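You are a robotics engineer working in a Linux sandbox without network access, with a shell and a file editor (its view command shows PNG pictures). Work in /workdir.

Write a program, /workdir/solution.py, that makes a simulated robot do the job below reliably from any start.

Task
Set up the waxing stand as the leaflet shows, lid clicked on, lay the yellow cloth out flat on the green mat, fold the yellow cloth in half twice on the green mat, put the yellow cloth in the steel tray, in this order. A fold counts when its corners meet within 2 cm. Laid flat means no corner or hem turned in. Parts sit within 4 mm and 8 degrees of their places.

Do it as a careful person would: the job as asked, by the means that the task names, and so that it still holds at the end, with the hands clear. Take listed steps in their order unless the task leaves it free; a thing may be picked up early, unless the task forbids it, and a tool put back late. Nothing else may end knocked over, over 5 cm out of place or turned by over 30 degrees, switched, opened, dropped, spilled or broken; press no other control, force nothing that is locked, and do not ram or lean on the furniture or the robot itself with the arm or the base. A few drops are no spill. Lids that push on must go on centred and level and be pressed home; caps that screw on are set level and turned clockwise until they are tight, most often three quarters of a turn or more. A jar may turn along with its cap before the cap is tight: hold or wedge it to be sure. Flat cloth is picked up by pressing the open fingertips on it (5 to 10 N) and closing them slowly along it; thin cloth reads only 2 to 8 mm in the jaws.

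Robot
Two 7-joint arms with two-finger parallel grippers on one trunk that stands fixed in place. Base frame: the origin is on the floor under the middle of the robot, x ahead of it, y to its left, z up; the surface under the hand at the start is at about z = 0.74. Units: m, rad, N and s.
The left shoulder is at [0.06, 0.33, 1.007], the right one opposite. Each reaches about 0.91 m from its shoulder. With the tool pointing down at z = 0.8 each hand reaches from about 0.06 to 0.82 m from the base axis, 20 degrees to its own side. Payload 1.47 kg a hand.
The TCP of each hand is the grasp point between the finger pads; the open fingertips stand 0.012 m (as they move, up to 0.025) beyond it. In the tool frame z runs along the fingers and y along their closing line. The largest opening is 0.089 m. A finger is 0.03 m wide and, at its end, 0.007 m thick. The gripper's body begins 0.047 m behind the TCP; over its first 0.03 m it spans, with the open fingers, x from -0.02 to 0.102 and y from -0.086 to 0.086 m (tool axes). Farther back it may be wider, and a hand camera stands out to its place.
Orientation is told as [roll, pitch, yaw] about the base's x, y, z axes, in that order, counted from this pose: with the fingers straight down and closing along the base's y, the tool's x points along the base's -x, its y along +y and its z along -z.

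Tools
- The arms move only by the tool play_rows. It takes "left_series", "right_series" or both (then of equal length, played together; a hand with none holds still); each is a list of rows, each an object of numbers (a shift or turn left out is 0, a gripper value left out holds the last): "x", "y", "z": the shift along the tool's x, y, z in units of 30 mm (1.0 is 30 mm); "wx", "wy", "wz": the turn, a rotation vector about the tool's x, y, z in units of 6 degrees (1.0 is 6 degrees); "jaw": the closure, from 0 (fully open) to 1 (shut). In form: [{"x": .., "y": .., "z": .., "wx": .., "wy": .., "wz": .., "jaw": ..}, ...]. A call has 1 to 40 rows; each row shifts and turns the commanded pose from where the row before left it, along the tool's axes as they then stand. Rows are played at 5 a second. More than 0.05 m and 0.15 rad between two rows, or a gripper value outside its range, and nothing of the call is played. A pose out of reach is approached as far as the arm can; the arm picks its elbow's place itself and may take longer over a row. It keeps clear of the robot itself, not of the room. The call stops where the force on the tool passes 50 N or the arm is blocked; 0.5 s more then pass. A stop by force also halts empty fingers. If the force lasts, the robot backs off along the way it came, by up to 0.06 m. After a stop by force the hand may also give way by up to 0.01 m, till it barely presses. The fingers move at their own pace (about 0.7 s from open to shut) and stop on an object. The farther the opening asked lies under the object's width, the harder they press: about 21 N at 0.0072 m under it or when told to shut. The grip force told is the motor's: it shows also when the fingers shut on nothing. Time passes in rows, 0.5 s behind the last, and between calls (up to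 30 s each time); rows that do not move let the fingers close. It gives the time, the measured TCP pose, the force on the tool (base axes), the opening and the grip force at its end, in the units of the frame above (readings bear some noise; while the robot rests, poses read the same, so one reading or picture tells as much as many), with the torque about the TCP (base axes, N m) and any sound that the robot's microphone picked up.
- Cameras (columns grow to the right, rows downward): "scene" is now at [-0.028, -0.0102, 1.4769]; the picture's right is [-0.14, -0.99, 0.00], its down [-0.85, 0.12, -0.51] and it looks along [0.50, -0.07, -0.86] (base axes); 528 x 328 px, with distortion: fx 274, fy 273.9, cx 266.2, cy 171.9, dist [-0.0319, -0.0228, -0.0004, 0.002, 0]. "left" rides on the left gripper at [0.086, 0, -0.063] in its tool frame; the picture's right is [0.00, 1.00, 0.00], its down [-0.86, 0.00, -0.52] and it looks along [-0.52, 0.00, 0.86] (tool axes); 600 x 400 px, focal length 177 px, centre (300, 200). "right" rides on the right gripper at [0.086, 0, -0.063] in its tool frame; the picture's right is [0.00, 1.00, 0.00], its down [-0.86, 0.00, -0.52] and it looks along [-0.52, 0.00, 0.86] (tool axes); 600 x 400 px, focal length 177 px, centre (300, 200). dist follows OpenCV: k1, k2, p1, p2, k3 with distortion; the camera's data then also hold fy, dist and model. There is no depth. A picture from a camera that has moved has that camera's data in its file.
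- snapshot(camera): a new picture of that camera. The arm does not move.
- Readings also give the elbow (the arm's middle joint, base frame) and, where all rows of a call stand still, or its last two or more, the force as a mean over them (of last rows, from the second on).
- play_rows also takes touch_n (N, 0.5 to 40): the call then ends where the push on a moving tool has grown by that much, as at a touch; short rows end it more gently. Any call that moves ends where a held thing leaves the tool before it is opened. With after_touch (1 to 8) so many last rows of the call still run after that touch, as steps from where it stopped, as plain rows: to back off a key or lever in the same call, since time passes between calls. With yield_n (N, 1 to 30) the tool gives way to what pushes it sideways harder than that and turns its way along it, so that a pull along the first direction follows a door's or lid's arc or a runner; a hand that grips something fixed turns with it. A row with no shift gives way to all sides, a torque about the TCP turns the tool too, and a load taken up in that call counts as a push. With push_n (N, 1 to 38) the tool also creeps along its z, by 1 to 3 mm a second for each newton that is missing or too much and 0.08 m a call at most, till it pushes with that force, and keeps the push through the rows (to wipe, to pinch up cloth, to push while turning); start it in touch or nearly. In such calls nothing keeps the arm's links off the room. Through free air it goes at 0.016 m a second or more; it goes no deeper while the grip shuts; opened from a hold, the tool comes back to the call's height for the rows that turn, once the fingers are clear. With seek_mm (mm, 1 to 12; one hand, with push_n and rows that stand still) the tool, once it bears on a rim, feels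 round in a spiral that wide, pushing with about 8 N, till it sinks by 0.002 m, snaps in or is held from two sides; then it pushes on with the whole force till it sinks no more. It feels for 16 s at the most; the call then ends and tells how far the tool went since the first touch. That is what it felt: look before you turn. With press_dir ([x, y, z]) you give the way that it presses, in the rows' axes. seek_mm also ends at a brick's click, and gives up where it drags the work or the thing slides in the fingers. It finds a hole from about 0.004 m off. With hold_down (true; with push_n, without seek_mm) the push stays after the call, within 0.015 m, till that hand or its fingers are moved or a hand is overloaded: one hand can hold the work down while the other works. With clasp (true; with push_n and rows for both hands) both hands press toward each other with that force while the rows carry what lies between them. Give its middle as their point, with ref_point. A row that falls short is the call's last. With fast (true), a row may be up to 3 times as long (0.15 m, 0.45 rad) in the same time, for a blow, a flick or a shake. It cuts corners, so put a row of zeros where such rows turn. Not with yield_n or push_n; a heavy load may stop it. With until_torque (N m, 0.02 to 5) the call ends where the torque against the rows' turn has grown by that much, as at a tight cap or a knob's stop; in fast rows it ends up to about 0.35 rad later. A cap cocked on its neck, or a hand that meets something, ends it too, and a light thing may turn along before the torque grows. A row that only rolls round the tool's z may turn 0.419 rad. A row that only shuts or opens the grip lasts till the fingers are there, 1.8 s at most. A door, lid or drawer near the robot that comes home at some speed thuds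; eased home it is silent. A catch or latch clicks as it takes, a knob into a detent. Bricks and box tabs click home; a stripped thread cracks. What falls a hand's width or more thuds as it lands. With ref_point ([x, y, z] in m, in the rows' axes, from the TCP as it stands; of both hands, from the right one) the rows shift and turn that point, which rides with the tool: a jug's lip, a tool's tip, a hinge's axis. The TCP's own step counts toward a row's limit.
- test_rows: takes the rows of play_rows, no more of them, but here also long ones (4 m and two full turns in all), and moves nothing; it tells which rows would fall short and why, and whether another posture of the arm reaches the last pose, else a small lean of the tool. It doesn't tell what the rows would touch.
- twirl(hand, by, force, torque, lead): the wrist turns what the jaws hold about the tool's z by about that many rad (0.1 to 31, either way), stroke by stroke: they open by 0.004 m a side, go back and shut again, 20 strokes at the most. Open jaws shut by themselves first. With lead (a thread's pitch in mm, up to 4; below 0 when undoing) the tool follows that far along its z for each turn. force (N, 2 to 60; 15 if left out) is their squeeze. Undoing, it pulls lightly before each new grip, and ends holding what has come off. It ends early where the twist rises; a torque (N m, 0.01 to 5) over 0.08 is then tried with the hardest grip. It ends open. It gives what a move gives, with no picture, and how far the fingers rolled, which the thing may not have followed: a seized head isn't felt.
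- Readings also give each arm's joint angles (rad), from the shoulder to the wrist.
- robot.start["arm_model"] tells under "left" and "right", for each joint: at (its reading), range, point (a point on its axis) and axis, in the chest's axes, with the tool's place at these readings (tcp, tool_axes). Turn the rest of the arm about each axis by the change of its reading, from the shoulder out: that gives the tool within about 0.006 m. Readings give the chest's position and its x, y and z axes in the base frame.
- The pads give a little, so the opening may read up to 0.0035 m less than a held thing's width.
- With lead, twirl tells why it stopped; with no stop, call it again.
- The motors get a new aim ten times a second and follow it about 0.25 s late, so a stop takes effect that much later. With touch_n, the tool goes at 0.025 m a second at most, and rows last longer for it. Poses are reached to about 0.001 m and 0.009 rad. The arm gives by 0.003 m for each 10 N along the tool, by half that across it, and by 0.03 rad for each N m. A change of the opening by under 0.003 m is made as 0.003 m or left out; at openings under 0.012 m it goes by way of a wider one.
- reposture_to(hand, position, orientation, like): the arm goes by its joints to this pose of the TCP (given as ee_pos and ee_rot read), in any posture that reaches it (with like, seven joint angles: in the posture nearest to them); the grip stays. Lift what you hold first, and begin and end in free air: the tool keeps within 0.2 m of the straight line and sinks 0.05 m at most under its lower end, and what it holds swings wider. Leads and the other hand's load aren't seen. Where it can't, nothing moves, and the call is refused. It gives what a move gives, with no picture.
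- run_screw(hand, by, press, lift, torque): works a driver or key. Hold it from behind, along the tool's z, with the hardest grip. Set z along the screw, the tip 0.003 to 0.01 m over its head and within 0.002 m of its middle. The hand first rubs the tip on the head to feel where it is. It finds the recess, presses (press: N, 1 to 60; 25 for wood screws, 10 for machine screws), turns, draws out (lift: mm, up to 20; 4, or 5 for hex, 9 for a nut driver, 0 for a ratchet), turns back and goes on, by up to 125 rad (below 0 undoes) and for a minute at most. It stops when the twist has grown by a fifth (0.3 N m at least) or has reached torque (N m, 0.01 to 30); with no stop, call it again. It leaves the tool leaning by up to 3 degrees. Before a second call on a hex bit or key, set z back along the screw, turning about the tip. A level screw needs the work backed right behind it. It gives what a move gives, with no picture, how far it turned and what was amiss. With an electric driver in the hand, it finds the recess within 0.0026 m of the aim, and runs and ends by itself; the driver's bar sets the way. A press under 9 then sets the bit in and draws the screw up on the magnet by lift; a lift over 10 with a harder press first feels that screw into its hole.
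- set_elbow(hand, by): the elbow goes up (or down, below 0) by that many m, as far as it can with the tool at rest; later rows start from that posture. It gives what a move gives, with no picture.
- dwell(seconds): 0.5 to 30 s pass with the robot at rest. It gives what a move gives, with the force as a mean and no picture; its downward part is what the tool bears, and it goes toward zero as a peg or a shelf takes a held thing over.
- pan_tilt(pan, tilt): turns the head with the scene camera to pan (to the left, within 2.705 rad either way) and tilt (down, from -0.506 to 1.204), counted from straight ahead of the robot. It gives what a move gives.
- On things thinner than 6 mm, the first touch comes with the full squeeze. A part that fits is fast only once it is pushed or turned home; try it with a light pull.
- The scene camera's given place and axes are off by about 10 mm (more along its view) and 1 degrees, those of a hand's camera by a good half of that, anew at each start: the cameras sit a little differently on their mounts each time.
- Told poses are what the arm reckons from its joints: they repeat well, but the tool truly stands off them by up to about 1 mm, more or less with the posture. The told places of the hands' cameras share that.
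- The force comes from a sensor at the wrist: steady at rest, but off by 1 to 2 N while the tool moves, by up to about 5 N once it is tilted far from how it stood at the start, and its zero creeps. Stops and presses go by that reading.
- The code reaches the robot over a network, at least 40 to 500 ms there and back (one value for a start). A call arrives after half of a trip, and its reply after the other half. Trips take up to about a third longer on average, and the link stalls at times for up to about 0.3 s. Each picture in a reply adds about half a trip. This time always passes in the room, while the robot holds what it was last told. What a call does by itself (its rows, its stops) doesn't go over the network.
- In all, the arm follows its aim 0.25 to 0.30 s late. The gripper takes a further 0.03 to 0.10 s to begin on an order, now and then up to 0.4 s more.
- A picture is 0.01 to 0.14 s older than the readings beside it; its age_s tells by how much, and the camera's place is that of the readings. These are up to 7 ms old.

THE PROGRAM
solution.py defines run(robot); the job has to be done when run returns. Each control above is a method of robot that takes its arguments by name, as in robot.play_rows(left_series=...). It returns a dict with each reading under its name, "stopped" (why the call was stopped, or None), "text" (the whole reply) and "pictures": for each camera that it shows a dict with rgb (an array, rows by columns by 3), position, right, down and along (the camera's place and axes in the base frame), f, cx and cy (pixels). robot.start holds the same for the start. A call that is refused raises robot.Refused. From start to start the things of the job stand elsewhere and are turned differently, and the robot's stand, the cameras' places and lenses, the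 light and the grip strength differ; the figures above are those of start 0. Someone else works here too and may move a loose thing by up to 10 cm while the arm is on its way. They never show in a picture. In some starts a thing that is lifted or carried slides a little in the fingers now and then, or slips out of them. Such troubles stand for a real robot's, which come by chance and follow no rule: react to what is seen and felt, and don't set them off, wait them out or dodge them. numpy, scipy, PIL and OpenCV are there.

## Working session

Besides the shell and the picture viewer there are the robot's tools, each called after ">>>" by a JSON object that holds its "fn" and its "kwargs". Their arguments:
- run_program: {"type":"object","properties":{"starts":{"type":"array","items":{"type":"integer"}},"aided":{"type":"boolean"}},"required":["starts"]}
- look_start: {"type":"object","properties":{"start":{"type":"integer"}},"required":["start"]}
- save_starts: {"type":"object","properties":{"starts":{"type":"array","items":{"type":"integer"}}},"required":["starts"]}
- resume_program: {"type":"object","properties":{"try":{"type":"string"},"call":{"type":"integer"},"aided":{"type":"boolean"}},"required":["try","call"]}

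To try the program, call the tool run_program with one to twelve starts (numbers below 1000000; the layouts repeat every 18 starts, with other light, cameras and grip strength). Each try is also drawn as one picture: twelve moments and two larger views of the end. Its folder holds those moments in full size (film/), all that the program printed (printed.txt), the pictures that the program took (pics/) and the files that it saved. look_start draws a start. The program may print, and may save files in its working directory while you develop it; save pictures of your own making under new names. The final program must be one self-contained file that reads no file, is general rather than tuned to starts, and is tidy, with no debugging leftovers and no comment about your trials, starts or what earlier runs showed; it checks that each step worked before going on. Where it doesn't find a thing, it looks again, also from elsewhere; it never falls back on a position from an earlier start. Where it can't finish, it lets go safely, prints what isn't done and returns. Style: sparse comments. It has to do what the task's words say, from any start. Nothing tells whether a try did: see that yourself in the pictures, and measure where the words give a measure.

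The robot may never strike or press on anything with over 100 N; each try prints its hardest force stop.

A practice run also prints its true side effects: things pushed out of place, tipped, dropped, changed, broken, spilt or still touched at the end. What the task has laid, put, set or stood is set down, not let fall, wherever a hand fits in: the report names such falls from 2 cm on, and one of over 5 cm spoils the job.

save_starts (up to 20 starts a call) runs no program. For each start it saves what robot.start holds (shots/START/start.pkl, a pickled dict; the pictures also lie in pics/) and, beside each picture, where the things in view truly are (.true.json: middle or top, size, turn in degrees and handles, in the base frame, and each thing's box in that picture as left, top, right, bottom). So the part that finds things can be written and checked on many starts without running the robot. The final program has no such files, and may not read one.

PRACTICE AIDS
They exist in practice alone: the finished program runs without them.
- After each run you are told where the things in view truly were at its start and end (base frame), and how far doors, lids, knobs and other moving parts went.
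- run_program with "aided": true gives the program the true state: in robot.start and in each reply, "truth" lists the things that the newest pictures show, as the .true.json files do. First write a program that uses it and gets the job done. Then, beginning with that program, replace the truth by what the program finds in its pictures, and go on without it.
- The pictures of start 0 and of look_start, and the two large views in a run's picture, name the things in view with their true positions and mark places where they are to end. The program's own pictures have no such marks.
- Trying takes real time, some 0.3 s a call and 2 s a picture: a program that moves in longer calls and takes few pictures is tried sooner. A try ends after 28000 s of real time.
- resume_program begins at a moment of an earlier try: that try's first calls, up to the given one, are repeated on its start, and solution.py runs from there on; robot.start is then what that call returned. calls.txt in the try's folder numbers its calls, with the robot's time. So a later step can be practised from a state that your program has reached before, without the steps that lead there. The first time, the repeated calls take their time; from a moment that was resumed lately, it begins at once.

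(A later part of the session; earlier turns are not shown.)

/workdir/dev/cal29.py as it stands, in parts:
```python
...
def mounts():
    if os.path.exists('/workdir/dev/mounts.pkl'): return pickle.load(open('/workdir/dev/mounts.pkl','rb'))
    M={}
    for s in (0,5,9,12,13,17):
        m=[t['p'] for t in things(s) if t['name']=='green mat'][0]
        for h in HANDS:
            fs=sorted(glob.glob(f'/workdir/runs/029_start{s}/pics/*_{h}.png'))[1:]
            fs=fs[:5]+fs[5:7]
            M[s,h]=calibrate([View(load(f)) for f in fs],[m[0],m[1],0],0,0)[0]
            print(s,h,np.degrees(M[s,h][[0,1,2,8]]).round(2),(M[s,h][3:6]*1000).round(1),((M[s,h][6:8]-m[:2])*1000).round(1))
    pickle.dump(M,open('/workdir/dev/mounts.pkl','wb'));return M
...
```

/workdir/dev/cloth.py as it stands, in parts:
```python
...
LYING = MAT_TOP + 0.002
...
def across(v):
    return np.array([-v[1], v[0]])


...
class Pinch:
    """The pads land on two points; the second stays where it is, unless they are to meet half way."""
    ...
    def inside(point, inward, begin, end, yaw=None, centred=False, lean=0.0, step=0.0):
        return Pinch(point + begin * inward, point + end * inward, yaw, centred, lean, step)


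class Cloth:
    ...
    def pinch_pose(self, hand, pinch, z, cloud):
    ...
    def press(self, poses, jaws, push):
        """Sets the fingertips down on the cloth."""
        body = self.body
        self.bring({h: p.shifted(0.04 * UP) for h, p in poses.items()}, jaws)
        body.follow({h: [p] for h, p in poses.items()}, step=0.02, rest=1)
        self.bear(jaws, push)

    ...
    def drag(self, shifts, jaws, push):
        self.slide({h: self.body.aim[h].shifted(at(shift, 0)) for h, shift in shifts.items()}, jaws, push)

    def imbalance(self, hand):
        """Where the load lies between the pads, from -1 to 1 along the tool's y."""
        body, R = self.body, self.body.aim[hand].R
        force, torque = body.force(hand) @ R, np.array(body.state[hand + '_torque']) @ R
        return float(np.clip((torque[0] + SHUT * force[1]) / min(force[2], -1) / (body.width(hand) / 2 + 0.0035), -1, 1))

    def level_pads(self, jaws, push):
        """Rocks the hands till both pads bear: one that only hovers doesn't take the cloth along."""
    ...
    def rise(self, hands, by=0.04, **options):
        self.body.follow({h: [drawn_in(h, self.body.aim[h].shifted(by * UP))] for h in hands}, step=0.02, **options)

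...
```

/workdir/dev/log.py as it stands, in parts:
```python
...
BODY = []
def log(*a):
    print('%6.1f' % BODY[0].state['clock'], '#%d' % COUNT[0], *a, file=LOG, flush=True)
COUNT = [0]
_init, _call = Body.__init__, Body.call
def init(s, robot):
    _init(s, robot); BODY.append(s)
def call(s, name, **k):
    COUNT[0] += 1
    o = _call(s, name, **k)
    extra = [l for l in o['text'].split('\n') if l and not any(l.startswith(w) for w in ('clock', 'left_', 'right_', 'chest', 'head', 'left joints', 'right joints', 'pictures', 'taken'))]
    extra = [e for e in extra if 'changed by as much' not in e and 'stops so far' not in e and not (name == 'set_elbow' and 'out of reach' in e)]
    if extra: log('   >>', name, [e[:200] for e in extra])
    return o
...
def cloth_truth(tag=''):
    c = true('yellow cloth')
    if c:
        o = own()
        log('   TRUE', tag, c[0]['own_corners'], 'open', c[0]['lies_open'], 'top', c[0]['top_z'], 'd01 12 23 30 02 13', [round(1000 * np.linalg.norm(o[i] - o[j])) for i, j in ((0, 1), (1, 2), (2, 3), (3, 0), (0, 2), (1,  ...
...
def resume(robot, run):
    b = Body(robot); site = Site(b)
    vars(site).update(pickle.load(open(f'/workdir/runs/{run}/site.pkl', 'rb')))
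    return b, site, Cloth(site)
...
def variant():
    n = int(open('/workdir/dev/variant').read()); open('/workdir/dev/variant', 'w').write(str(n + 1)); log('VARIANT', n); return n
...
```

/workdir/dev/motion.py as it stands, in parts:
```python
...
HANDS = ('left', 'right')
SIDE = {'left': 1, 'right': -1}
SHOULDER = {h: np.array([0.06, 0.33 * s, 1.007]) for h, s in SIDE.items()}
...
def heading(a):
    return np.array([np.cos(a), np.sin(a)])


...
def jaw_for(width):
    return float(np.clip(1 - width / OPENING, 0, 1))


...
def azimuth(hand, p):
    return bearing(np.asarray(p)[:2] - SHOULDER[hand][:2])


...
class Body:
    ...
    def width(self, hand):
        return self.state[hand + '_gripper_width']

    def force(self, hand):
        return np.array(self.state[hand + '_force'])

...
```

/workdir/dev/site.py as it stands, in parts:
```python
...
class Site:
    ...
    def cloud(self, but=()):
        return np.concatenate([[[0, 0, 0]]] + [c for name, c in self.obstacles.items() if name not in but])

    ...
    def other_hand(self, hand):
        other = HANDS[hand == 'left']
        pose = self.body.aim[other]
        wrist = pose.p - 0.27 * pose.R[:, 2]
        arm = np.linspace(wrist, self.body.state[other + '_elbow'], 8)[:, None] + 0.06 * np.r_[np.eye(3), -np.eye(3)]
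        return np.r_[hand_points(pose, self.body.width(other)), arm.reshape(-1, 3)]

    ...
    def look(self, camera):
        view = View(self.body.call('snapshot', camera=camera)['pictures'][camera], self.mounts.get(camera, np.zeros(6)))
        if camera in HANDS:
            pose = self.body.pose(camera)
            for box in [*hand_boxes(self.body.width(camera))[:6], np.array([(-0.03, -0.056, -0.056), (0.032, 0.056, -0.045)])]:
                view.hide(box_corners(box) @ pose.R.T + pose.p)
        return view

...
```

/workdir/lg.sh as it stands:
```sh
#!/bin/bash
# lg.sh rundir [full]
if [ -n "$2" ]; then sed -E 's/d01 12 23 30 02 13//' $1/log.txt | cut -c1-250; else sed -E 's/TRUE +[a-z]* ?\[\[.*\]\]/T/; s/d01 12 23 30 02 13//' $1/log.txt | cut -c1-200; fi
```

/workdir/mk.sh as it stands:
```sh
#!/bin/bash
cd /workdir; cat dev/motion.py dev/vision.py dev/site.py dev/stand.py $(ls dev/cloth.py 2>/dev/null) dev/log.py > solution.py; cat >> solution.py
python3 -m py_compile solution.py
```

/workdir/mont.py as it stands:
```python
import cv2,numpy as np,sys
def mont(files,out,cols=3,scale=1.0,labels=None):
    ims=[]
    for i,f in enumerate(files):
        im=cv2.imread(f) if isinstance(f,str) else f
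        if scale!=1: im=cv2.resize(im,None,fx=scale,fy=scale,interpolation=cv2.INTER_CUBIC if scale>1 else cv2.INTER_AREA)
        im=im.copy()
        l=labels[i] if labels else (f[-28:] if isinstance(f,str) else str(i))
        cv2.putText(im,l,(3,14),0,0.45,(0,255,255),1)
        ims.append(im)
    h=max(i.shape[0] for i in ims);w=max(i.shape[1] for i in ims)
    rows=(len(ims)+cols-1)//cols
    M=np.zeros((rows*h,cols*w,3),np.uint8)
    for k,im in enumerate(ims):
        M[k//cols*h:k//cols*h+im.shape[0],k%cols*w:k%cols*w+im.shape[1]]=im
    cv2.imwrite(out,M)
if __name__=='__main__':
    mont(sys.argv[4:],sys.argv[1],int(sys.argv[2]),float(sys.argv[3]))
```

View /workdir/runs/057_start4/film.png

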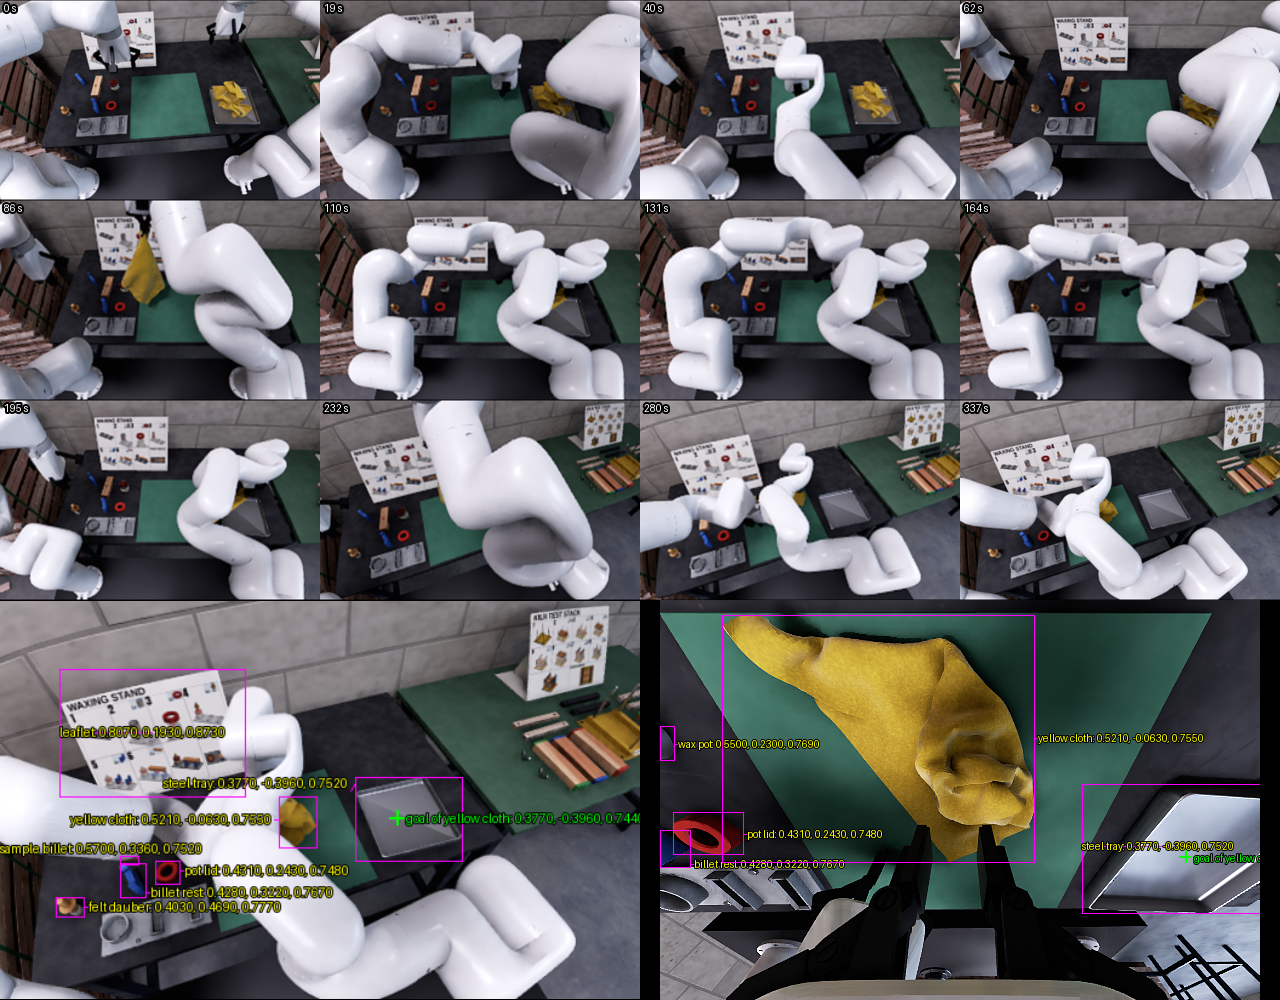

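```bash
cd /workdir; f() { ./lg.sh runs/057_start$1 | awk -v a=$2 -v b=$3 '{n=substr($2,2)+0; if(n>=a&&n<=b)print}' | sed 's/np.float64//g; s/array//g' | cut -c1-${4:-150}; echo; }; f 6 45 69 210; f 17 47 55; f 1 50 57; f 3 45 91 | grep -v imbal
```

```text
 103.4 #45 tip [ 0.5146 -0.0992] [-0.1896 -0.9819]
 109.9 #48   imbalance [0.19] [(6.9)]
 114.3 #49 pinched [(([ 0.5074, -0.1409,  0.7684]), ([ 0., -0.]), 0.0)]
 115.3 #50    >> play_rows ['stopped in row 3 (left hand): the held thing left the tool; the commanded pose is now the measured one']
 115.3 #50 lifted [0.0]
 115.3 #50    T open 0.37 top 0.831  [162, 85, 215, 200, 87, 288]
 120.2 #54 tip [ 0.5171 -0.0986] [-0.185  -0.9827]
 126.3 #57   imbalance [0.2] [(7.7)]
 129.4 #58 pinched [(([ 0.509, -0.148,  0.769]), ([-0., -0.]), 0.002)]
 130.8 #59 lifted [0.002]
 130.8 #59    T open 0.35 top 0.831  [150, 78, 215, 200, 86, 268]
 137.4 #62 hanging 0.317 room 0.145
 137.4 #62    T open 0.19 top 1.058  [265, 275, 216, 186, 121, 304]
 142.7 #65 laid
 142.7 #65    T open 0.38 top 0.787  [260, 275, 243, 227, 34, 299]
 143.6 #66    >> play_rows ['stopped in row 1 (left hand): the force on the tool passed its limit at 50 N (the readings are from after the stop); the commanded pose is now the measured one']
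 148.1 #69 tip [ 0.3725 -0.0695] [ 0.9979 -0.0646]

 102.5 #47 tip [ 0.6277 -0.0985] [-0.0655 -0.9979]
 108.9 #50   imbalance [-0.6] [(7.9)]
 110.4 #51   imbalance [0.21] [(7.4)]
 118.3 #52 pinched [(([ 0.626 , -0.1459,  0.7709]), ([-0.02, -0.26]), 0.0012)]
 119.6 #53 lifted [0.0012]
 119.6 #53    T open 0.36 top 0.831  [221, 89, 211, 211, 140, 283]
 122.2 #54 STAGE slipped the cloth slipped out of the fingers
 124.6 #55    >> play_rows ['stopped in row 9 (left hand): the held thing left the tool; the commanded pose is now the measured one']

 124.9 #50 tip [0.4988 0.0149] [ 0.069  -0.9976]
 132.8 #53   imbalance [-0.31] [(7.4)]
 134.7 #54   imbalance [0.42] [(6.5)]
 136.5 #55   imbalance [-0.06] [(7.1)]
 141.2 #56 pinched [(([ 0.5003, -0.0284,  0.769 ]), ([ 0., -0.]), 0.0)]
 142.5 #57    >> play_rows ['stopped in row 3 (left hand): the held thing left the tool; the commanded pose is now the measured one']
 142.5 #57 lifted [0.0]
 142.5 #57    T open 0.32 top 0.829  [145, 136, 180, 185, 99, 305]

 105.8 #46 trailed
 105.8 #46    T open 0.38 top 0.828  [126, 156, 172, 201, 36, 301]
 112.2 #48 tip [0.5274 0.0643] [-0.1601 -0.9871]
 123.7 #52 pinched [(([0.5221, 0.0217, 0.7688]), ([ 0., -0.]), 0.0013)]
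 125.2 #53 lifted [0.0008]
 125.2 #53    T open 0.36 top 0.829  [123, 154, 171, 198, 35, 298]
 130.4 #57 tip [0.5324 0.0629] [-0.1641 -0.9864]
 140.5 #61 pinched [(([0.5256, 0.0132, 0.7689]), ([ 0.01, -0.  ]), 0.0015)]
 142.0 #62 lifted [0.0015]
 142.0 #62    T open 0.35 top 0.829  [119, 154, 171, 199, 36, 290]
 148.8 #65 hanging 0.35 room 0.155
 148.8 #65    T open 0.24 top 1.044  [161, 270, 214, 203, 139, 310]
 154.4 #68 laid
 154.4 #68    T open 0.37 top 0.774  [157, 279, 259, 233, 125, 310]
 160.7 #72 tip [0.4299 0.0828] [ 0.9932 -0.1168]
 178.3 #77 pinched [(([0.4726, 0.0766, 0.7685]), ([0.01, 0.01]), 0.0)]
 179.8 #78 lifted [0.0]
 179.8 #78    T open 0.37 top 0.772  [181, 287, 262, 225, 108, 307]
 185.3 #82 tip [0.4294 0.0838] [ 0.9942 -0.1077]
 202.5 #87 pinched [(([0.4806, 0.078 , 0.7695]), ([0.01, 0.01]), 0.002)]
 203.9 #88 lifted [0.002]
 203.9 #88    T open 0.37 top 0.773  [185, 285, 262, 227, 102, 309]
 209.8 #91    >> play_rows ['stopped in row 4 (left hand): the held thing left the tool; the commanded pose is now the measured one']
 209.8 #91 STAGE slipped the cloth slipped out of the fingers
```

```bash
cd /workdir; python3 - <<'E'
s=open('dev/log.py').read()
s=s.replace("    extra = [l for l","""    for h in HANDS:
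        e = elbow_off(s, h)
        if abs(e) > 0.09 and abs(e - ELB.get(h, 0)) > 0.03: log('   elbow', h, round(e, 2), name)
        if abs(e - ELB.get(h, 0)) > 0.03: ELB[h] = e
    extra = [l for l""")
s=s.replace("COUNT = [0]","""COUNT = [0]
ELB = {}
def elbow_off(b, h):
    return float(SIDE[h] * (np.array(b.state[h + '_elbow'])[:2] - SHOULDER[h][:2]) @ heading(azimuth(h, b.state[h + '_ee_pos']) + np.pi / 2))""")
s=s.replace("'%6.1f' % BODY[0].state['clock'], '#%d' % COUNT[0], *a,","'%6.1f' % BODY[0].state['clock'], '#%d' % COUNT[0], *[str(x).replace('np.float64', '').replace('array', '').replace('\\n ', '') if not isinstance(x, str) else x for x in a],")
open('dev/log.py','w').write(s)
E
echo 0 > dev/variant
cat > dev/run_x.py <<'E'
@guarded
def run(robot):
    v=variant()
    b,site,c=resume(robot,'057_start6' if v<3 else '057_start3')
    v%=3
    near,inward=(np.array([0.5146,-0.0992]),np.array([-0.1896,-0.9819])) if site.mat[1]<0 else (np.array([0.5274,0.0643]),np.array([-0.1601,-0.9871]))
    w,push,n,deep=[(0.04,10,1,0.042),(0.056,7,1,0.046),(0.04,7,4,0.042)][v]
    p=Pinch.inside(near+deep*inward,across(inward),-w/2,w/2,4.7,centred=True)
    h='left'
    pose=c.pinch_pose(h,p,LYING+0.004,np.r_[site.cloud(),site.other_hand(h)])
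    j={h:jaw_for(w)}
    c.press({h:pose},j,push); c.level_pads(j,push); site.look(h); cloth_truth()
    for a,e in ((w,w*2/3),(w*2/3,w/3),(w/3,0)):
        c.drag({h:np.zeros(2)},{h:np.repeat(np.linspace(jaw_for(a),jaw_for(e),4)[1:],n)},push)
        log(b.width(h),round(c.imbalance(h),2),b.force(h),b.aim[h].p); site.look(h); cloth_truth()
    c.rise([h],0.012,jaw=1,rest=2); c.rise([h],0.03); log('width',b.width(h)); site.look(h); cloth_truth()
E
./mk.sh < dev/run_x.py
```

```text
(no output)
```

>>> {"fn": "resume_program", "kwargs": {"try": "runs/057_start6", "call": 45, "aided": true}}

```text
start 6: the program crashed; ended at 104 s after 0 calls; force stops 0; side effects: wax cloth is still touched; picture: runs/058_start6/film.png
truly, at the start (base frame, m): wax pot middle [0.514, 0.243, 0.769], turned 152.0 degrees; felt dauber middle [0.409, 0.48, 0.777], turned 164.0 degrees; billet rest middle [0.532, 0.176, 0.767], turned -77.0 degrees; billet rest middle [0.621, 0.212, 0.767], turned -132.0 degrees; sample billet middle [0.519, 0.385, 0.752], turned 12.0 degrees; pot lid middle [0.414, 0.307, 0.748], turned -92.0 degrees; yellow cloth middle [0.5, -0.439, 0.763], its own corners [[0.485, -0.398, 0.745], [0.424, -0.509, 0.774], [0.496, -0.462, 0.774], [0.626, -0.377, 0.741]], 28% lying open; green mat top [0.435, -0.055, 0.743], turned -90.0 degrees; wax tray top [0.471, -0.431, 0.744], turned -104.0 degrees; steel tray middle [0.471, -0.431, 0.752], turned -104.0 degrees; leaflet middle [0.794, 0.258, 0.873], turned -89.0 degrees
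truly, at the end (base frame, m): wax pot middle [0.514, 0.243, 0.769], turned 152.0 degrees; felt dauber middle [0.409, 0.48, 0.777], turned 164.0 degrees; billet rest middle [0.532, 0.176, 0.767], turned -77.0 degrees; billet rest middle [0.621, 0.212, 0.767], turned -132.0 degrees; sample billet middle [0.519, 0.385, 0.752], turned 12.0 degrees; yellow cloth middle [0.447, -0.274, 0.767], its own corners [[0.393, -0.203, 0.763], [0.517, -0.098, 0.744], [0.472, -0.17, 0.744], [0.487, -0.378, 0.795]], 37% lying open; green mat top [0.435, -0.055, 0.743], turned -90.0 degrees; wax tray top [0.471, -0.431, 0.744], turned -104.0 degrees; steel tray middle [0.471, -0.431, 0.752], turned -104.0 degrees
Traceback (most recent call last):
  File "solution.py", line 1540, in run
    try: f(robot)
         ~^^^^^^^
  File "solution.py", line 1554, in run
    v=variant()
  File "solution.py", line 1545, in variant
    n = int(open('/workdir/dev/variant').read()); open('/workdir/dev/variant', 'w').write(str(n + 1)); log('VARIANT', n); return n
                                                                                                       ~~~^^^^^^^^^^^^^^
  File "solution.py", line 1478, in log
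    print('%6.1f' % BODY[0].state['clock'], '#%d' % COUNT[0], *[str(x).replace('np.float64', '').replace('array', '').replace('\n ', '') if not isinstance(x, str) else x for x in a], file=LOG, flush=True)
                    ~~~~^^^
IndexError: list index out of range

During handling of the above exception, another exception occurred:

Traceback (most recent call last):
  File "solution.py", line 1542, in run
    import traceback; log('CRASH', traceback.format_exc()[-700:])
                      ~~~^^^^^^^^^^^^^^^^^^^^^^^^^^^^^^^^^^^^^^^^
  File "solution.py", line 1478, in log
    print('%6.1f' % BODY[0].state['clock'], '#%d' % COUNT[0], *[str(x).replace('np.float64', '').replace('array', '').replace('\n ', '') if not isinstance(x, str) else x for x in a], file=LOG, flush=True)
                    ~~~~^^^
IndexError: list index out of range
```

>>> {"fn": "resume_program", "kwargs": {"try": "runs/057_start6", "call": 45, "aided": true}}

```text
start 6: the program crashed; ended at 104 s after 0 calls; force stops 0; side effects: wax cloth is still touched; picture: runs/059_start6/film.png
truly, at the start (base frame, m): wax pot middle [0.514, 0.243, 0.769], turned 152.0 degrees; felt dauber middle [0.409, 0.48, 0.777], turned 164.0 degrees; billet rest middle [0.532, 0.176, 0.767], turned -77.0 degrees; billet rest middle [0.621, 0.212, 0.767], turned -132.0 degrees; sample billet middle [0.519, 0.385, 0.752], turned 12.0 degrees; pot lid middle [0.414, 0.307, 0.748], turned -92.0 degrees; yellow cloth middle [0.5, -0.439, 0.763], its own corners [[0.485, -0.398, 0.745], [0.424, -0.509, 0.774], [0.496, -0.462, 0.774], [0.626, -0.377, 0.741]], 28% lying open; green mat top [0.435, -0.055, 0.743], turned -90.0 degrees; wax tray top [0.471, -0.431, 0.744], turned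 -104.0 degrees; steel tray middle [0.471, -0.431, 0.752], turned -104.0 degrees; leaflet middle [0.794, 0.258, 0.873], turned -89.0 degrees
truly, at the end (base frame, m): wax pot middle [0.514, 0.243, 0.769], turned 152.0 degrees; felt dauber middle [0.409, 0.48, 0.777], turned 164.0 degrees; billet rest middle [0.532, 0.176, 0.767], turned -77.0 degrees; billet rest middle [0.621, 0.212, 0.767], turned -132.0 degrees; sample billet middle [0.519, 0.385, 0.752], turned 12.0 degrees; yellow cloth middle [0.447, -0.274, 0.767], its own corners [[0.393, -0.203, 0.763], [0.517, -0.098, 0.744], [0.472, -0.17, 0.744], [0.487, -0.378, 0.795]], 37% lying open; green mat top [0.435, -0.055, 0.743], turned -90.0 degrees; wax tray top [0.471, -0.431, 0.744], turned -104.0 degrees; steel tray middle [0.471, -0.431, 0.752], turned -104.0 degrees
Traceback (most recent call last):
  File "solution.py", line 1540, in run
    try: f(robot)
         ~^^^^^^^
  File "solution.py", line 1554, in run
    v=variant()
  File "solution.py", line 1545, in variant
    n = int(open('/workdir/dev/variant').read()); open('/workdir/dev/variant', 'w').write(str(n + 1)); log('VARIANT', n); return n
                                                                                                       ~~~^^^^^^^^^^^^^^
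  File "solution.py", line 1478, in log
    print('%6.1f' % BODY[0].state['clock'], '#%d' % COUNT[0], *[str(x).replace('np.float64', '').replace('array', '').replace('\n ', '') if not isinstance(x, str) else x for x in a], file=LOG, flush=True)
                    ~~~~^^^
IndexError: list index out of range

During handling of the above exception, another exception occurred:

Traceback (most recent call last):
  File "solution.py", line 1542, in run
    import traceback; log('CRASH', traceback.format_exc()[-700:])
                      ~~~^^^^^^^^^^^^^^^^^^^^^^^^^^^^^^^^^^^^^^^^
  File "solution.py", line 1478, in log
    print('%6.1f' % BODY[0].state['clock'], '#%d' % COUNT[0], *[str(x).replace('np.float64', '').replace('array', '').replace('\n ', '') if not isinstance(x, str) else x for x in a], file=LOG, flush=True)
                    ~~~~^^^
IndexError: list index out of range
```

>>> {"fn": "resume_program", "kwargs": {"try": "runs/057_start6", "call": 45, "aided": true}}

```text
start 6: the program crashed; ended at 104 s after 0 calls; force stops 0; side effects: wax cloth is still touched; picture: runs/060_start6/film.png
truly, at the start (base frame, m): wax pot middle [0.514, 0.243, 0.769], turned 152.0 degrees; felt dauber middle [0.409, 0.48, 0.777], turned 164.0 degrees; billet rest middle [0.532, 0.176, 0.767], turned -77.0 degrees; billet rest middle [0.621, 0.212, 0.767], turned -132.0 degrees; sample billet middle [0.519, 0.385, 0.752], turned 12.0 degrees; pot lid middle [0.414, 0.307, 0.748], turned -92.0 degrees; yellow cloth middle [0.5, -0.439, 0.763], its own corners [[0.485, -0.398, 0.745], [0.424, -0.509, 0.774], [0.496, -0.462, 0.774], [0.626, -0.377, 0.741]], 28% lying open; green mat top [0.435, -0.055, 0.743], turned -90.0 degrees; wax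 tray top [0.471, -0.431, 0.744], turned -104.0 degrees; steel tray middle [0.471, -0.431, 0.752], turned -104.0 degrees; leaflet middle [0.794, 0.258, 0.873], turned -89.0 degrees
truly, at the end (base frame, m): wax pot middle [0.514, 0.243, 0.769], turned 152.0 degrees; felt dauber middle [0.409, 0.48, 0.777], turned 164.0 degrees; billet rest middle [0.532, 0.176, 0.767], turned -77.0 degrees; billet rest middle [0.621, 0.212, 0.767], turned -132.0 degrees; sample billet middle [0.519, 0.385, 0.752], turned 12.0 degrees; yellow cloth middle [0.447, -0.274, 0.767], its own corners [[0.393, -0.203, 0.763], [0.517, -0.098, 0.744], [0.472, -0.17, 0.744], [0.487, -0.378, 0.795]], 37% lying open; green mat top [0.435, -0.055, 0.743], turned -90.0 degrees; wax tray top [0.471, -0.431, 0.744], turned -104.0 degrees; steel tray middle [0.471, -0.431, 0.752], turned -104.0 degrees
Traceback (most recent call last):
  File "solution.py", line 1540, in run
    try: f(robot)
         ~^^^^^^^
  File "solution.py", line 1554, in run
    v=variant()
  File "solution.py", line 1545, in variant
    n = int(open('/workdir/dev/variant').read()); open('/workdir/dev/variant', 'w').write(str(n + 1)); log('VARIANT', n); return n
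                                                                                                       ~~~^^^^^^^^^^^^^^
  File "solution.py", line 1478, in log
    print('%6.1f' % BODY[0].state['clock'], '#%d' % COUNT[0], *[str(x).replace('np.float64', '').replace('array', '').replace('\n ', '') if not isinstance(x, str) else x for x in a], file=LOG, flush=True)
                    ~~~~^^^
IndexError: list index out of range

During handling of the above exception, another exception occurred:

Traceback (most recent call last):
  File "solution.py", line 1542, in run
    import traceback; log('CRASH', traceback.format_exc()[-700:])
                      ~~~^^^^^^^^^^^^^^^^^^^^^^^^^^^^^^^^^^^^^^^^
  File "solution.py", line 1478, in log
    print('%6.1f' % BODY[0].state['clock'], '#%d' % COUNT[0], *[str(x).replace('np.float64', '').replace('array', '').replace('\n ', '') if not isinstance(x, str) else x for x in a], file=LOG, flush=True)
                    ~~~~^^^
IndexError: list index out of range
```

```bash
cd /workdir; for r in 058 059 060; do ./lg.sh runs/${r}_start6 | cut -c1-120 ; done; python3 - <<'E'
import glob,cv2
from mont import mont
ims=[]
for r in ('058','059','060'):
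    ims+=[cv2.imread(f)[130:290,190:410] for f in sorted(glob.glob(f'runs/{r}_start6/pics/*left.png'))[-5:]]
mont(ims,'v/a.png',5,1.4,['']*15)
E
```

```text
(no output)
```

View /workdir/v/a.png

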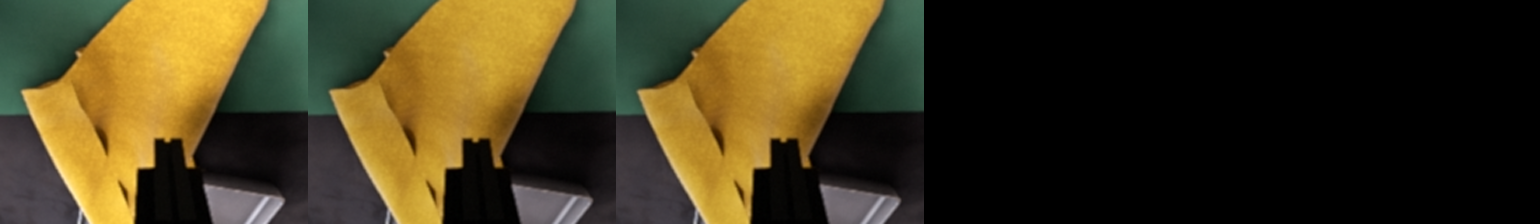

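```bash
cd /workdir; sed -i "s/print('%6.1f' % BODY\[0\].state\['clock'\]/print('%6.1f' % (BODY[0].state['clock'] if BODY else 0)/" dev/log.py; echo 0 > dev/variant; ./mk.sh < dev/run_x.py
```

```text
(no output)
```

>>> {"fn": "resume_program", "kwargs": {"try": "runs/057_start6", "call": 45, "aided": true}}

```text
start 6: the program ran to its end; ended at 124 s after 13 calls; force stops 0; side effects: wax cloth is still touched; picture: runs/061_start6/film.png
truly, at the start (base frame, m): wax pot middle [0.514, 0.243, 0.769], turned 152.0 degrees; felt dauber middle [0.409, 0.48, 0.777], turned 164.0 degrees; billet rest middle [0.532, 0.176, 0.767], turned -77.0 degrees; billet rest middle [0.621, 0.212, 0.767], turned -132.0 degrees; sample billet middle [0.519, 0.385, 0.752], turned 12.0 degrees; pot lid middle [0.414, 0.307, 0.748], turned -92.0 degrees; yellow cloth middle [0.5, -0.439, 0.763], its own corners [[0.485, -0.398, 0.745], [0.424, -0.509, 0.774], [0.496, -0.462, 0.774], [0.626, -0.377, 0.741]], 28% lying open; green mat top [0.435, -0.055, 0.743], turned -90.0 degrees; wax tray top [0.471, -0.431, 0.744], turned -104.0 degrees; steel tray middle [0.471, -0.431, 0.752], turned -104.0 degrees; leaflet middle [0.794, 0.258, 0.873], turned -89.0 degrees
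truly, at the end (base frame, m): wax pot middle [0.514, 0.243, 0.769], turned 152.0 degrees; felt dauber middle [0.409, 0.48, 0.777], turned 164.0 degrees; billet rest middle [0.532, 0.176, 0.767], turned -77.0 degrees; billet rest middle [0.621, 0.212, 0.767], turned -132.0 degrees; sample billet middle [0.519, 0.385, 0.752], turned 12.0 degrees; pot lid middle [0.414, 0.307, 0.748], turned -92.0 degrees; yellow cloth middle [0.45, -0.275, 0.768], its own corners [[0.399, -0.206, 0.76], [0.518, -0.1, 0.765], [0.472, -0.17, 0.744], [0.487, -0.379, 0.795]], 35% lying open; green mat top [0.435, -0.055, 0.743], turned -90.0 degrees; wax tray top [0.471, -0.431, 0.744], turned -104.0 degrees; steel tray middle [0.471, -0.431, 0.752], turned -104.0 degrees
```

>>> {"fn": "resume_program", "kwargs": {"try": "runs/057_start6", "call": 45, "aided": true}}

```text
start 6: the program ran to its end; ended at 126 s after 14 calls; force stops 0; side effects: wax cloth is still touched; picture: runs/062_start6/film.png
truly, at the start (base frame, m): wax pot middle [0.514, 0.243, 0.769], turned 152.0 degrees; felt dauber middle [0.409, 0.48, 0.777], turned 164.0 degrees; billet rest middle [0.532, 0.176, 0.767], turned -77.0 degrees; billet rest middle [0.621, 0.212, 0.767], turned -132.0 degrees; sample billet middle [0.519, 0.385, 0.752], turned 12.0 degrees; pot lid middle [0.414, 0.307, 0.748], turned -92.0 degrees; yellow cloth middle [0.5, -0.439, 0.763], its own corners [[0.485, -0.398, 0.745], [0.424, -0.509, 0.774], [0.496, -0.462, 0.774], [0.626, -0.377, 0.741]], 28% lying open; green mat top [0.435, -0.055, 0.743], turned -90.0 degrees; wax tray top [0.471, -0.431, 0.744], turned -104.0 degrees; steel tray middle [0.471, -0.431, 0.752], turned -104.0 degrees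; leaflet middle [0.794, 0.258, 0.873], turned -89.0 degrees
truly, at the end (base frame, m): wax pot middle [0.514, 0.243, 0.769], turned 152.0 degrees; felt dauber middle [0.409, 0.48, 0.777], turned 164.0 degrees; billet rest middle [0.532, 0.176, 0.767], turned -77.0 degrees; billet rest middle [0.621, 0.212, 0.767], turned -132.0 degrees; sample billet middle [0.519, 0.385, 0.752], turned 12.0 degrees; pot lid middle [0.414, 0.307, 0.748], turned -92.0 degrees; yellow cloth middle [0.451, -0.274, 0.771], its own corners [[0.403, -0.208, 0.754], [0.525, -0.112, 0.8], [0.472, -0.17, 0.744], [0.488, -0.378, 0.796]], 33% lying open; green mat top [0.435, -0.055, 0.743], turned -90.0 degrees; wax tray top [0.471, -0.431, 0.744], turned -104.0 degrees; steel tray middle [0.471, -0.431, 0.752], turned -104.0 degrees
```

>>> {"fn": "resume_program", "kwargs": {"try": "runs/057_start6", "call": 45, "aided": true}}

```text
start 6: the program ran to its end; ended at 132 s after 14 calls; force stops 0; side effects: wax cloth is still touched; picture: runs/063_start6/film.png
truly, at the start (base frame, m): wax pot middle [0.514, 0.243, 0.769], turned 152.0 degrees; felt dauber middle [0.409, 0.48, 0.777], turned 164.0 degrees; billet rest middle [0.532, 0.176, 0.767], turned -77.0 degrees; billet rest middle [0.621, 0.212, 0.767], turned -132.0 degrees; sample billet middle [0.519, 0.385, 0.752], turned 12.0 degrees; pot lid middle [0.414, 0.307, 0.748], turned -92.0 degrees; yellow cloth middle [0.5, -0.439, 0.763], its own corners [[0.485, -0.398, 0.745], [0.424, -0.509, 0.774], [0.496, -0.462, 0.774], [0.626, -0.377, 0.741]], 28% lying open; green mat top [0.435, -0.055, 0.743], turned -90.0 degrees; wax tray top [0.471, -0.431, 0.744], turned -104.0 degrees;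 steel tray middle [0.471, -0.431, 0.752], turned -104.0 degrees; leaflet middle [0.794, 0.258, 0.873], turned -89.0 degrees
truly, at the end (base frame, m): wax pot middle [0.514, 0.243, 0.769], turned 152.0 degrees; felt dauber middle [0.409, 0.48, 0.777], turned 164.0 degrees; billet rest middle [0.532, 0.176, 0.767], turned -77.0 degrees; billet rest middle [0.621, 0.212, 0.767], turned -132.0 degrees; sample billet middle [0.519, 0.385, 0.752], turned 12.0 degrees; pot lid middle [0.414, 0.307, 0.748], turned -92.0 degrees; yellow cloth middle [0.45, -0.275, 0.769], its own corners [[0.4, -0.205, 0.76], [0.511, -0.102, 0.762], [0.472, -0.17, 0.744], [0.487, -0.379, 0.795]], 34% lying open; green mat top [0.435, -0.055, 0.743], turned -90.0 degrees; wax tray top [0.471, -0.431, 0.744], turned -104.0 degrees; steel tray middle [0.471, -0.431, 0.752], turned -104.0 degrees
```

```bash
cd /workdir; for r in 061 062 063; do ./lg.sh runs/${r}_start6 | cut -c1-100 | grep -v 'T open' ; done; python3 - <<'E'
import glob,cv2
from mont import mont
ims=[]
for r in ('061','062','063'):
    ims+=[cv2.imread(f)[130:290,190:410] for f in sorted(glob.glob(f'runs/{r}_start6/pics/*left.png'))[-5:]]
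mont(ims,'v/a.png',5,1.4,['']*15)
E
```

```text
   0.0 #0 VARIANT 0
 106.4 #1    elbow left -0.14 play_rows
 109.9 #3   imbalance [-0.14] [(9.7)]
 112.1 #5 0.026 0.39 [-0.1  0.3  8.9] [ 0.5101 -0.141   0.7692]
 114.3 #7 0.0127 0.39 [-0.5  0.6 10.3] [ 0.51   -0.1412  0.7692]
 121.3 #9 0.0024 0.19 [ 1.3 -0.3  9.9] [ 0.51   -0.1412  0.7687]
 124.1 #12 width 0.0015
   0.0 #0 VARIANT 1
 106.4 #1    elbow left -0.14 play_rows
 109.9 #3   imbalance [-0.53] [(6.5)]
 111.4 #4   imbalance [-0.] [(6.6)]
 113.6 #6 0.036 0.73 [1.1 0.1 6.9] [ 0.5092 -0.1448  0.7687]
 115.8 #8 0.0172 0.93 [2.6 0.2 7.7] [ 0.5103 -0.1443  0.7696]
 123.1 #10 0.002 -0.1 [1.5 0.7 7.1] [ 0.5095 -0.1442  0.769 ]
 125.8 #13 width 0.002
   0.0 #0 VARIANT 2
 106.4 #1    elbow left -0.14 play_rows
 109.9 #3   imbalance [0.45] [(6.6)]
 111.4 #4   imbalance [0.05] [(6.8)]
 115.9 #6 0.026 -0.78 [-1.4  0.   7.4] [ 0.5079 -0.1408  0.7695]
 120.3 #8 0.0132 -0.42 [-1.   0.8  8.1] [ 0.5084 -0.1408  0.7694]
 129.3 #10 0.0024 -0.38 [-0.5  0.4  6.7] [ 0.5087 -0.1408  0.7689]
 132.0 #13 width 0.0015
```

View /workdir/v/a.png

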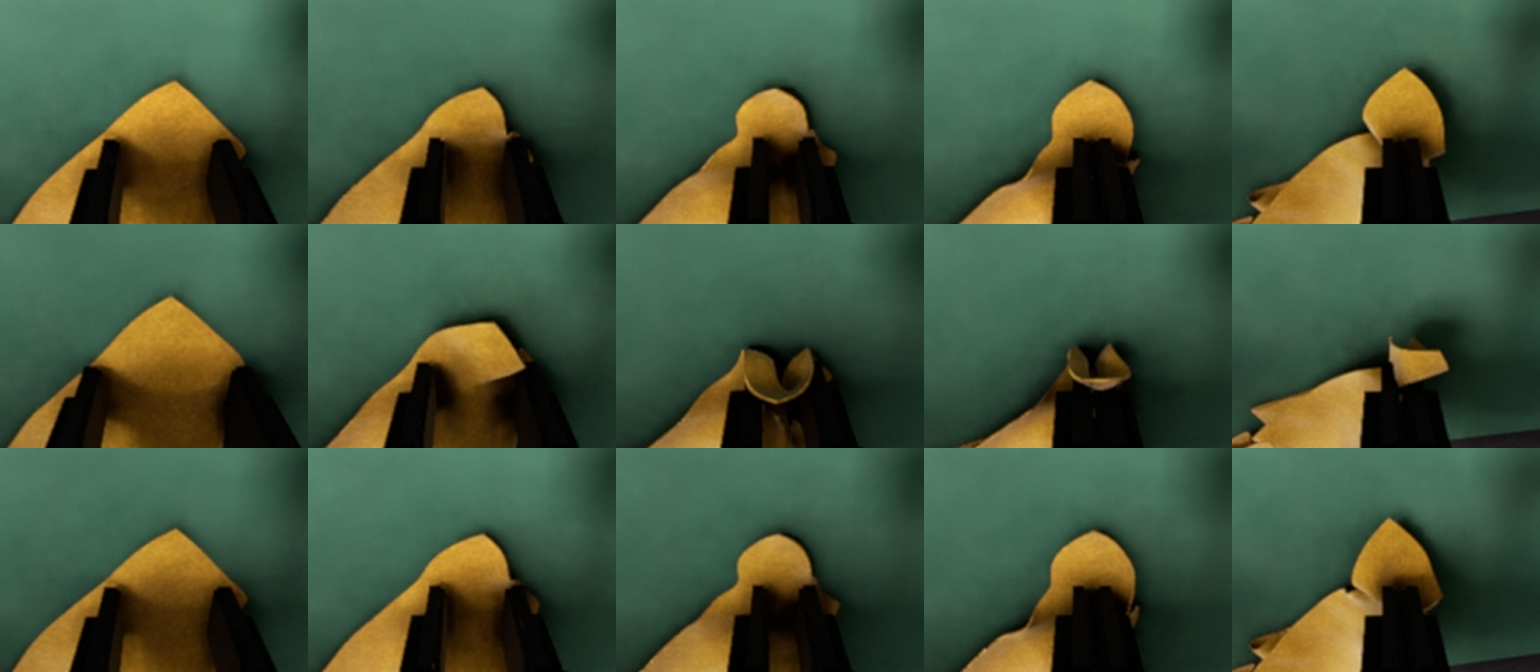

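```bash
cd /workdir; python3 sv.py 5 0.72 057_6:111 057_6:128 057_6:161 057_8:110 057_8:125 057_8:158 057_17:138 057_17:154 057_17:184; f() { ./lg.sh runs/057_start$1 1 | awk -v a=$2 -v b=$3 '{n=substr($2,2)+0; if(n>=a&&n<=b)print}' | sed 's/np.float64//g; s/array//g' | grep -v -e imbal -e '^ *\[' | cut -c1-${4:-150}; echo; }; f 6 128 161 165; f 8 125 158 165
```

```text
 256.3 #128 survey 0.508 True
 256.3 #128    TRUE  [[0.403, 0.094, 0.75], [0.403, 0.094, 0.744], [0.401, -0.222, 0.744], [0.412, -0.211, 0.765]] open 0.5 top 0.765  [6, 316, 26, 306, 316, 306]
 256.3 #128 STAGE fold1 open 0.5 [6, 316, 26, 306, 316, 306] xy [0, 316, 16, 305, 316, 305] z [6, 0, 0, 21]
 256.3 #128 fold 2 [ 0.3992 -0.0619] [ 0.5552 -0.0635] right
 286.8 #139 pinched [(([ 0.4177, -0.061 ,  0.7707]), ([0.15, 0.02]), 0.0064)]
 288.1 #140 lifted [0.0024]
 288.1 #140    TRUE  [[0.392, 0.074, 0.75], [0.392, 0.077, 0.744], [0.386, -0.2, 0.744], [0.399, -0.184, 0.765]] open 0.47 top 0.775  [7, 277, 29, 259, 274, 262]
 308.1 #147 pinched [(([ 0.5438, -0.0655,  0.7709]), ([ 0.01, -0.  ]), 0.0069)]
 309.9 #148 lifted [0.0024]
 309.9 #148    TRUE  [[0.411, 0.074, 0.751], [0.403, 0.078, 0.744], [0.397, -0.201, 0.744], [0.414, -0.181, 0.765]] open 0.43 top 0.783  [11, 279, 34, 255, 275, 260]
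 315.8 #152    TRUE hang [[0.419, 0.08, 0.782], [0.416, 0.058, 0.768], [0.414, 0.04, 0.762], [0.439, 0.019, 0.788]] open 0.1 top 0.938  [26, 19, 42, 64, 45, 49]
 321.2 #155    TRUE down [[0.423, 0.004, 0.75], [0.416, 0.004, 0.744], [0.409, 0.0, 0.745], [0.448, -0.028, 0.743]] open 0.23 top 0.775  [9, 8, 48, 41, 15, 45]
 334.6 #161 survey 0.251 True
 334.6 #161    TRUE  [[0.423, 0.003, 0.75], [0.416, 0.004, 0.745], [0.409, 0.0, 0.745], [0.448, -0.028, 0.743]] open 0.25 top 0.767  [9, 8, 48, 40, 15, 45]
 334.6 #161 STAGE fold2 open 0.25 [9, 8, 48, 40, 15, 45] xy [7, 8, 48, 40, 14, 45] z [6, 1, 1, -1]

 277.1 #125 survey 0.505 True
 277.1 #125    TRUE  [[0.412, 0.144, 0.752], [0.411, 0.144, 0.744], [0.411, -0.172, 0.744], [0.419, -0.165, 0.759]] open 0.51 top 0.759  [8, 316, 18, 309, 316, 309]
 277.1 #125 STAGE fold1 open 0.51 [8, 316, 18, 309, 316, 309] xy [1, 316, 11, 309, 316, 309] z [8, 0, 0, 15]
 277.1 #125 fold 2 [ 0.4065 -0.0117] [ 0.5635 -0.0119] right
 309.7 #137 pinched [(([ 0.4266, -0.0102,  0.7716]), ([0.15, 0.01]), 0.0023)]
 311.1 #138 lifted [0.0023]
 311.1 #138    TRUE  [[0.4, 0.128, 0.75], [0.398, 0.129, 0.744], [0.392, -0.148, 0.744], [0.4, -0.14, 0.759]] open 0.47 top 0.766  [6, 277, 19, 268, 276, 269]
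 331.7 #146 pinched [(([ 0.5506, -0.012 ,  0.7694]), ([ 0.  , -0.01]), 0.0071)]
 333.6 #147 lifted [0.0017]
 333.6 #147    TRUE  [[0.409, 0.124, 0.751], [0.403, 0.131, 0.745], [0.399, -0.152, 0.744], [0.411, -0.139, 0.759]] open 0.45 top 0.771  [11, 283, 23, 263, 276, 270]
 338.7 #150    TRUE hang [[0.409, 0.12, 0.78], [0.497, 0.038, 0.744], [0.503, 0.018, 0.744], [0.431, 0.071, 0.784]] open 0.12 top 0.93  [126, 21, 98, 54, 143, 84]
 343.3 #152    TRUE down [[0.408, 0.047, 0.744], [0.497, 0.037, 0.744], [0.507, 0.015, 0.744], [0.432, 0.044, 0.744]] open 0.26 top 0.809  [90, 24, 80, 24, 104, 65]
 356.7 #158 survey 0.267 True
 356.7 #158    TRUE  [[0.408, 0.047, 0.744], [0.497, 0.037, 0.744], [0.507, 0.015, 0.744], [0.432, 0.044, 0.744]] open 0.27 top 0.806  [90, 24, 80, 24, 104, 65]
 356.7 #158 STAGE fold2 open 0.27 [90, 24, 80, 24, 104, 65] xy [90, 24, 80, 24, 104, 65] z [0, 0, 0, 0]
```

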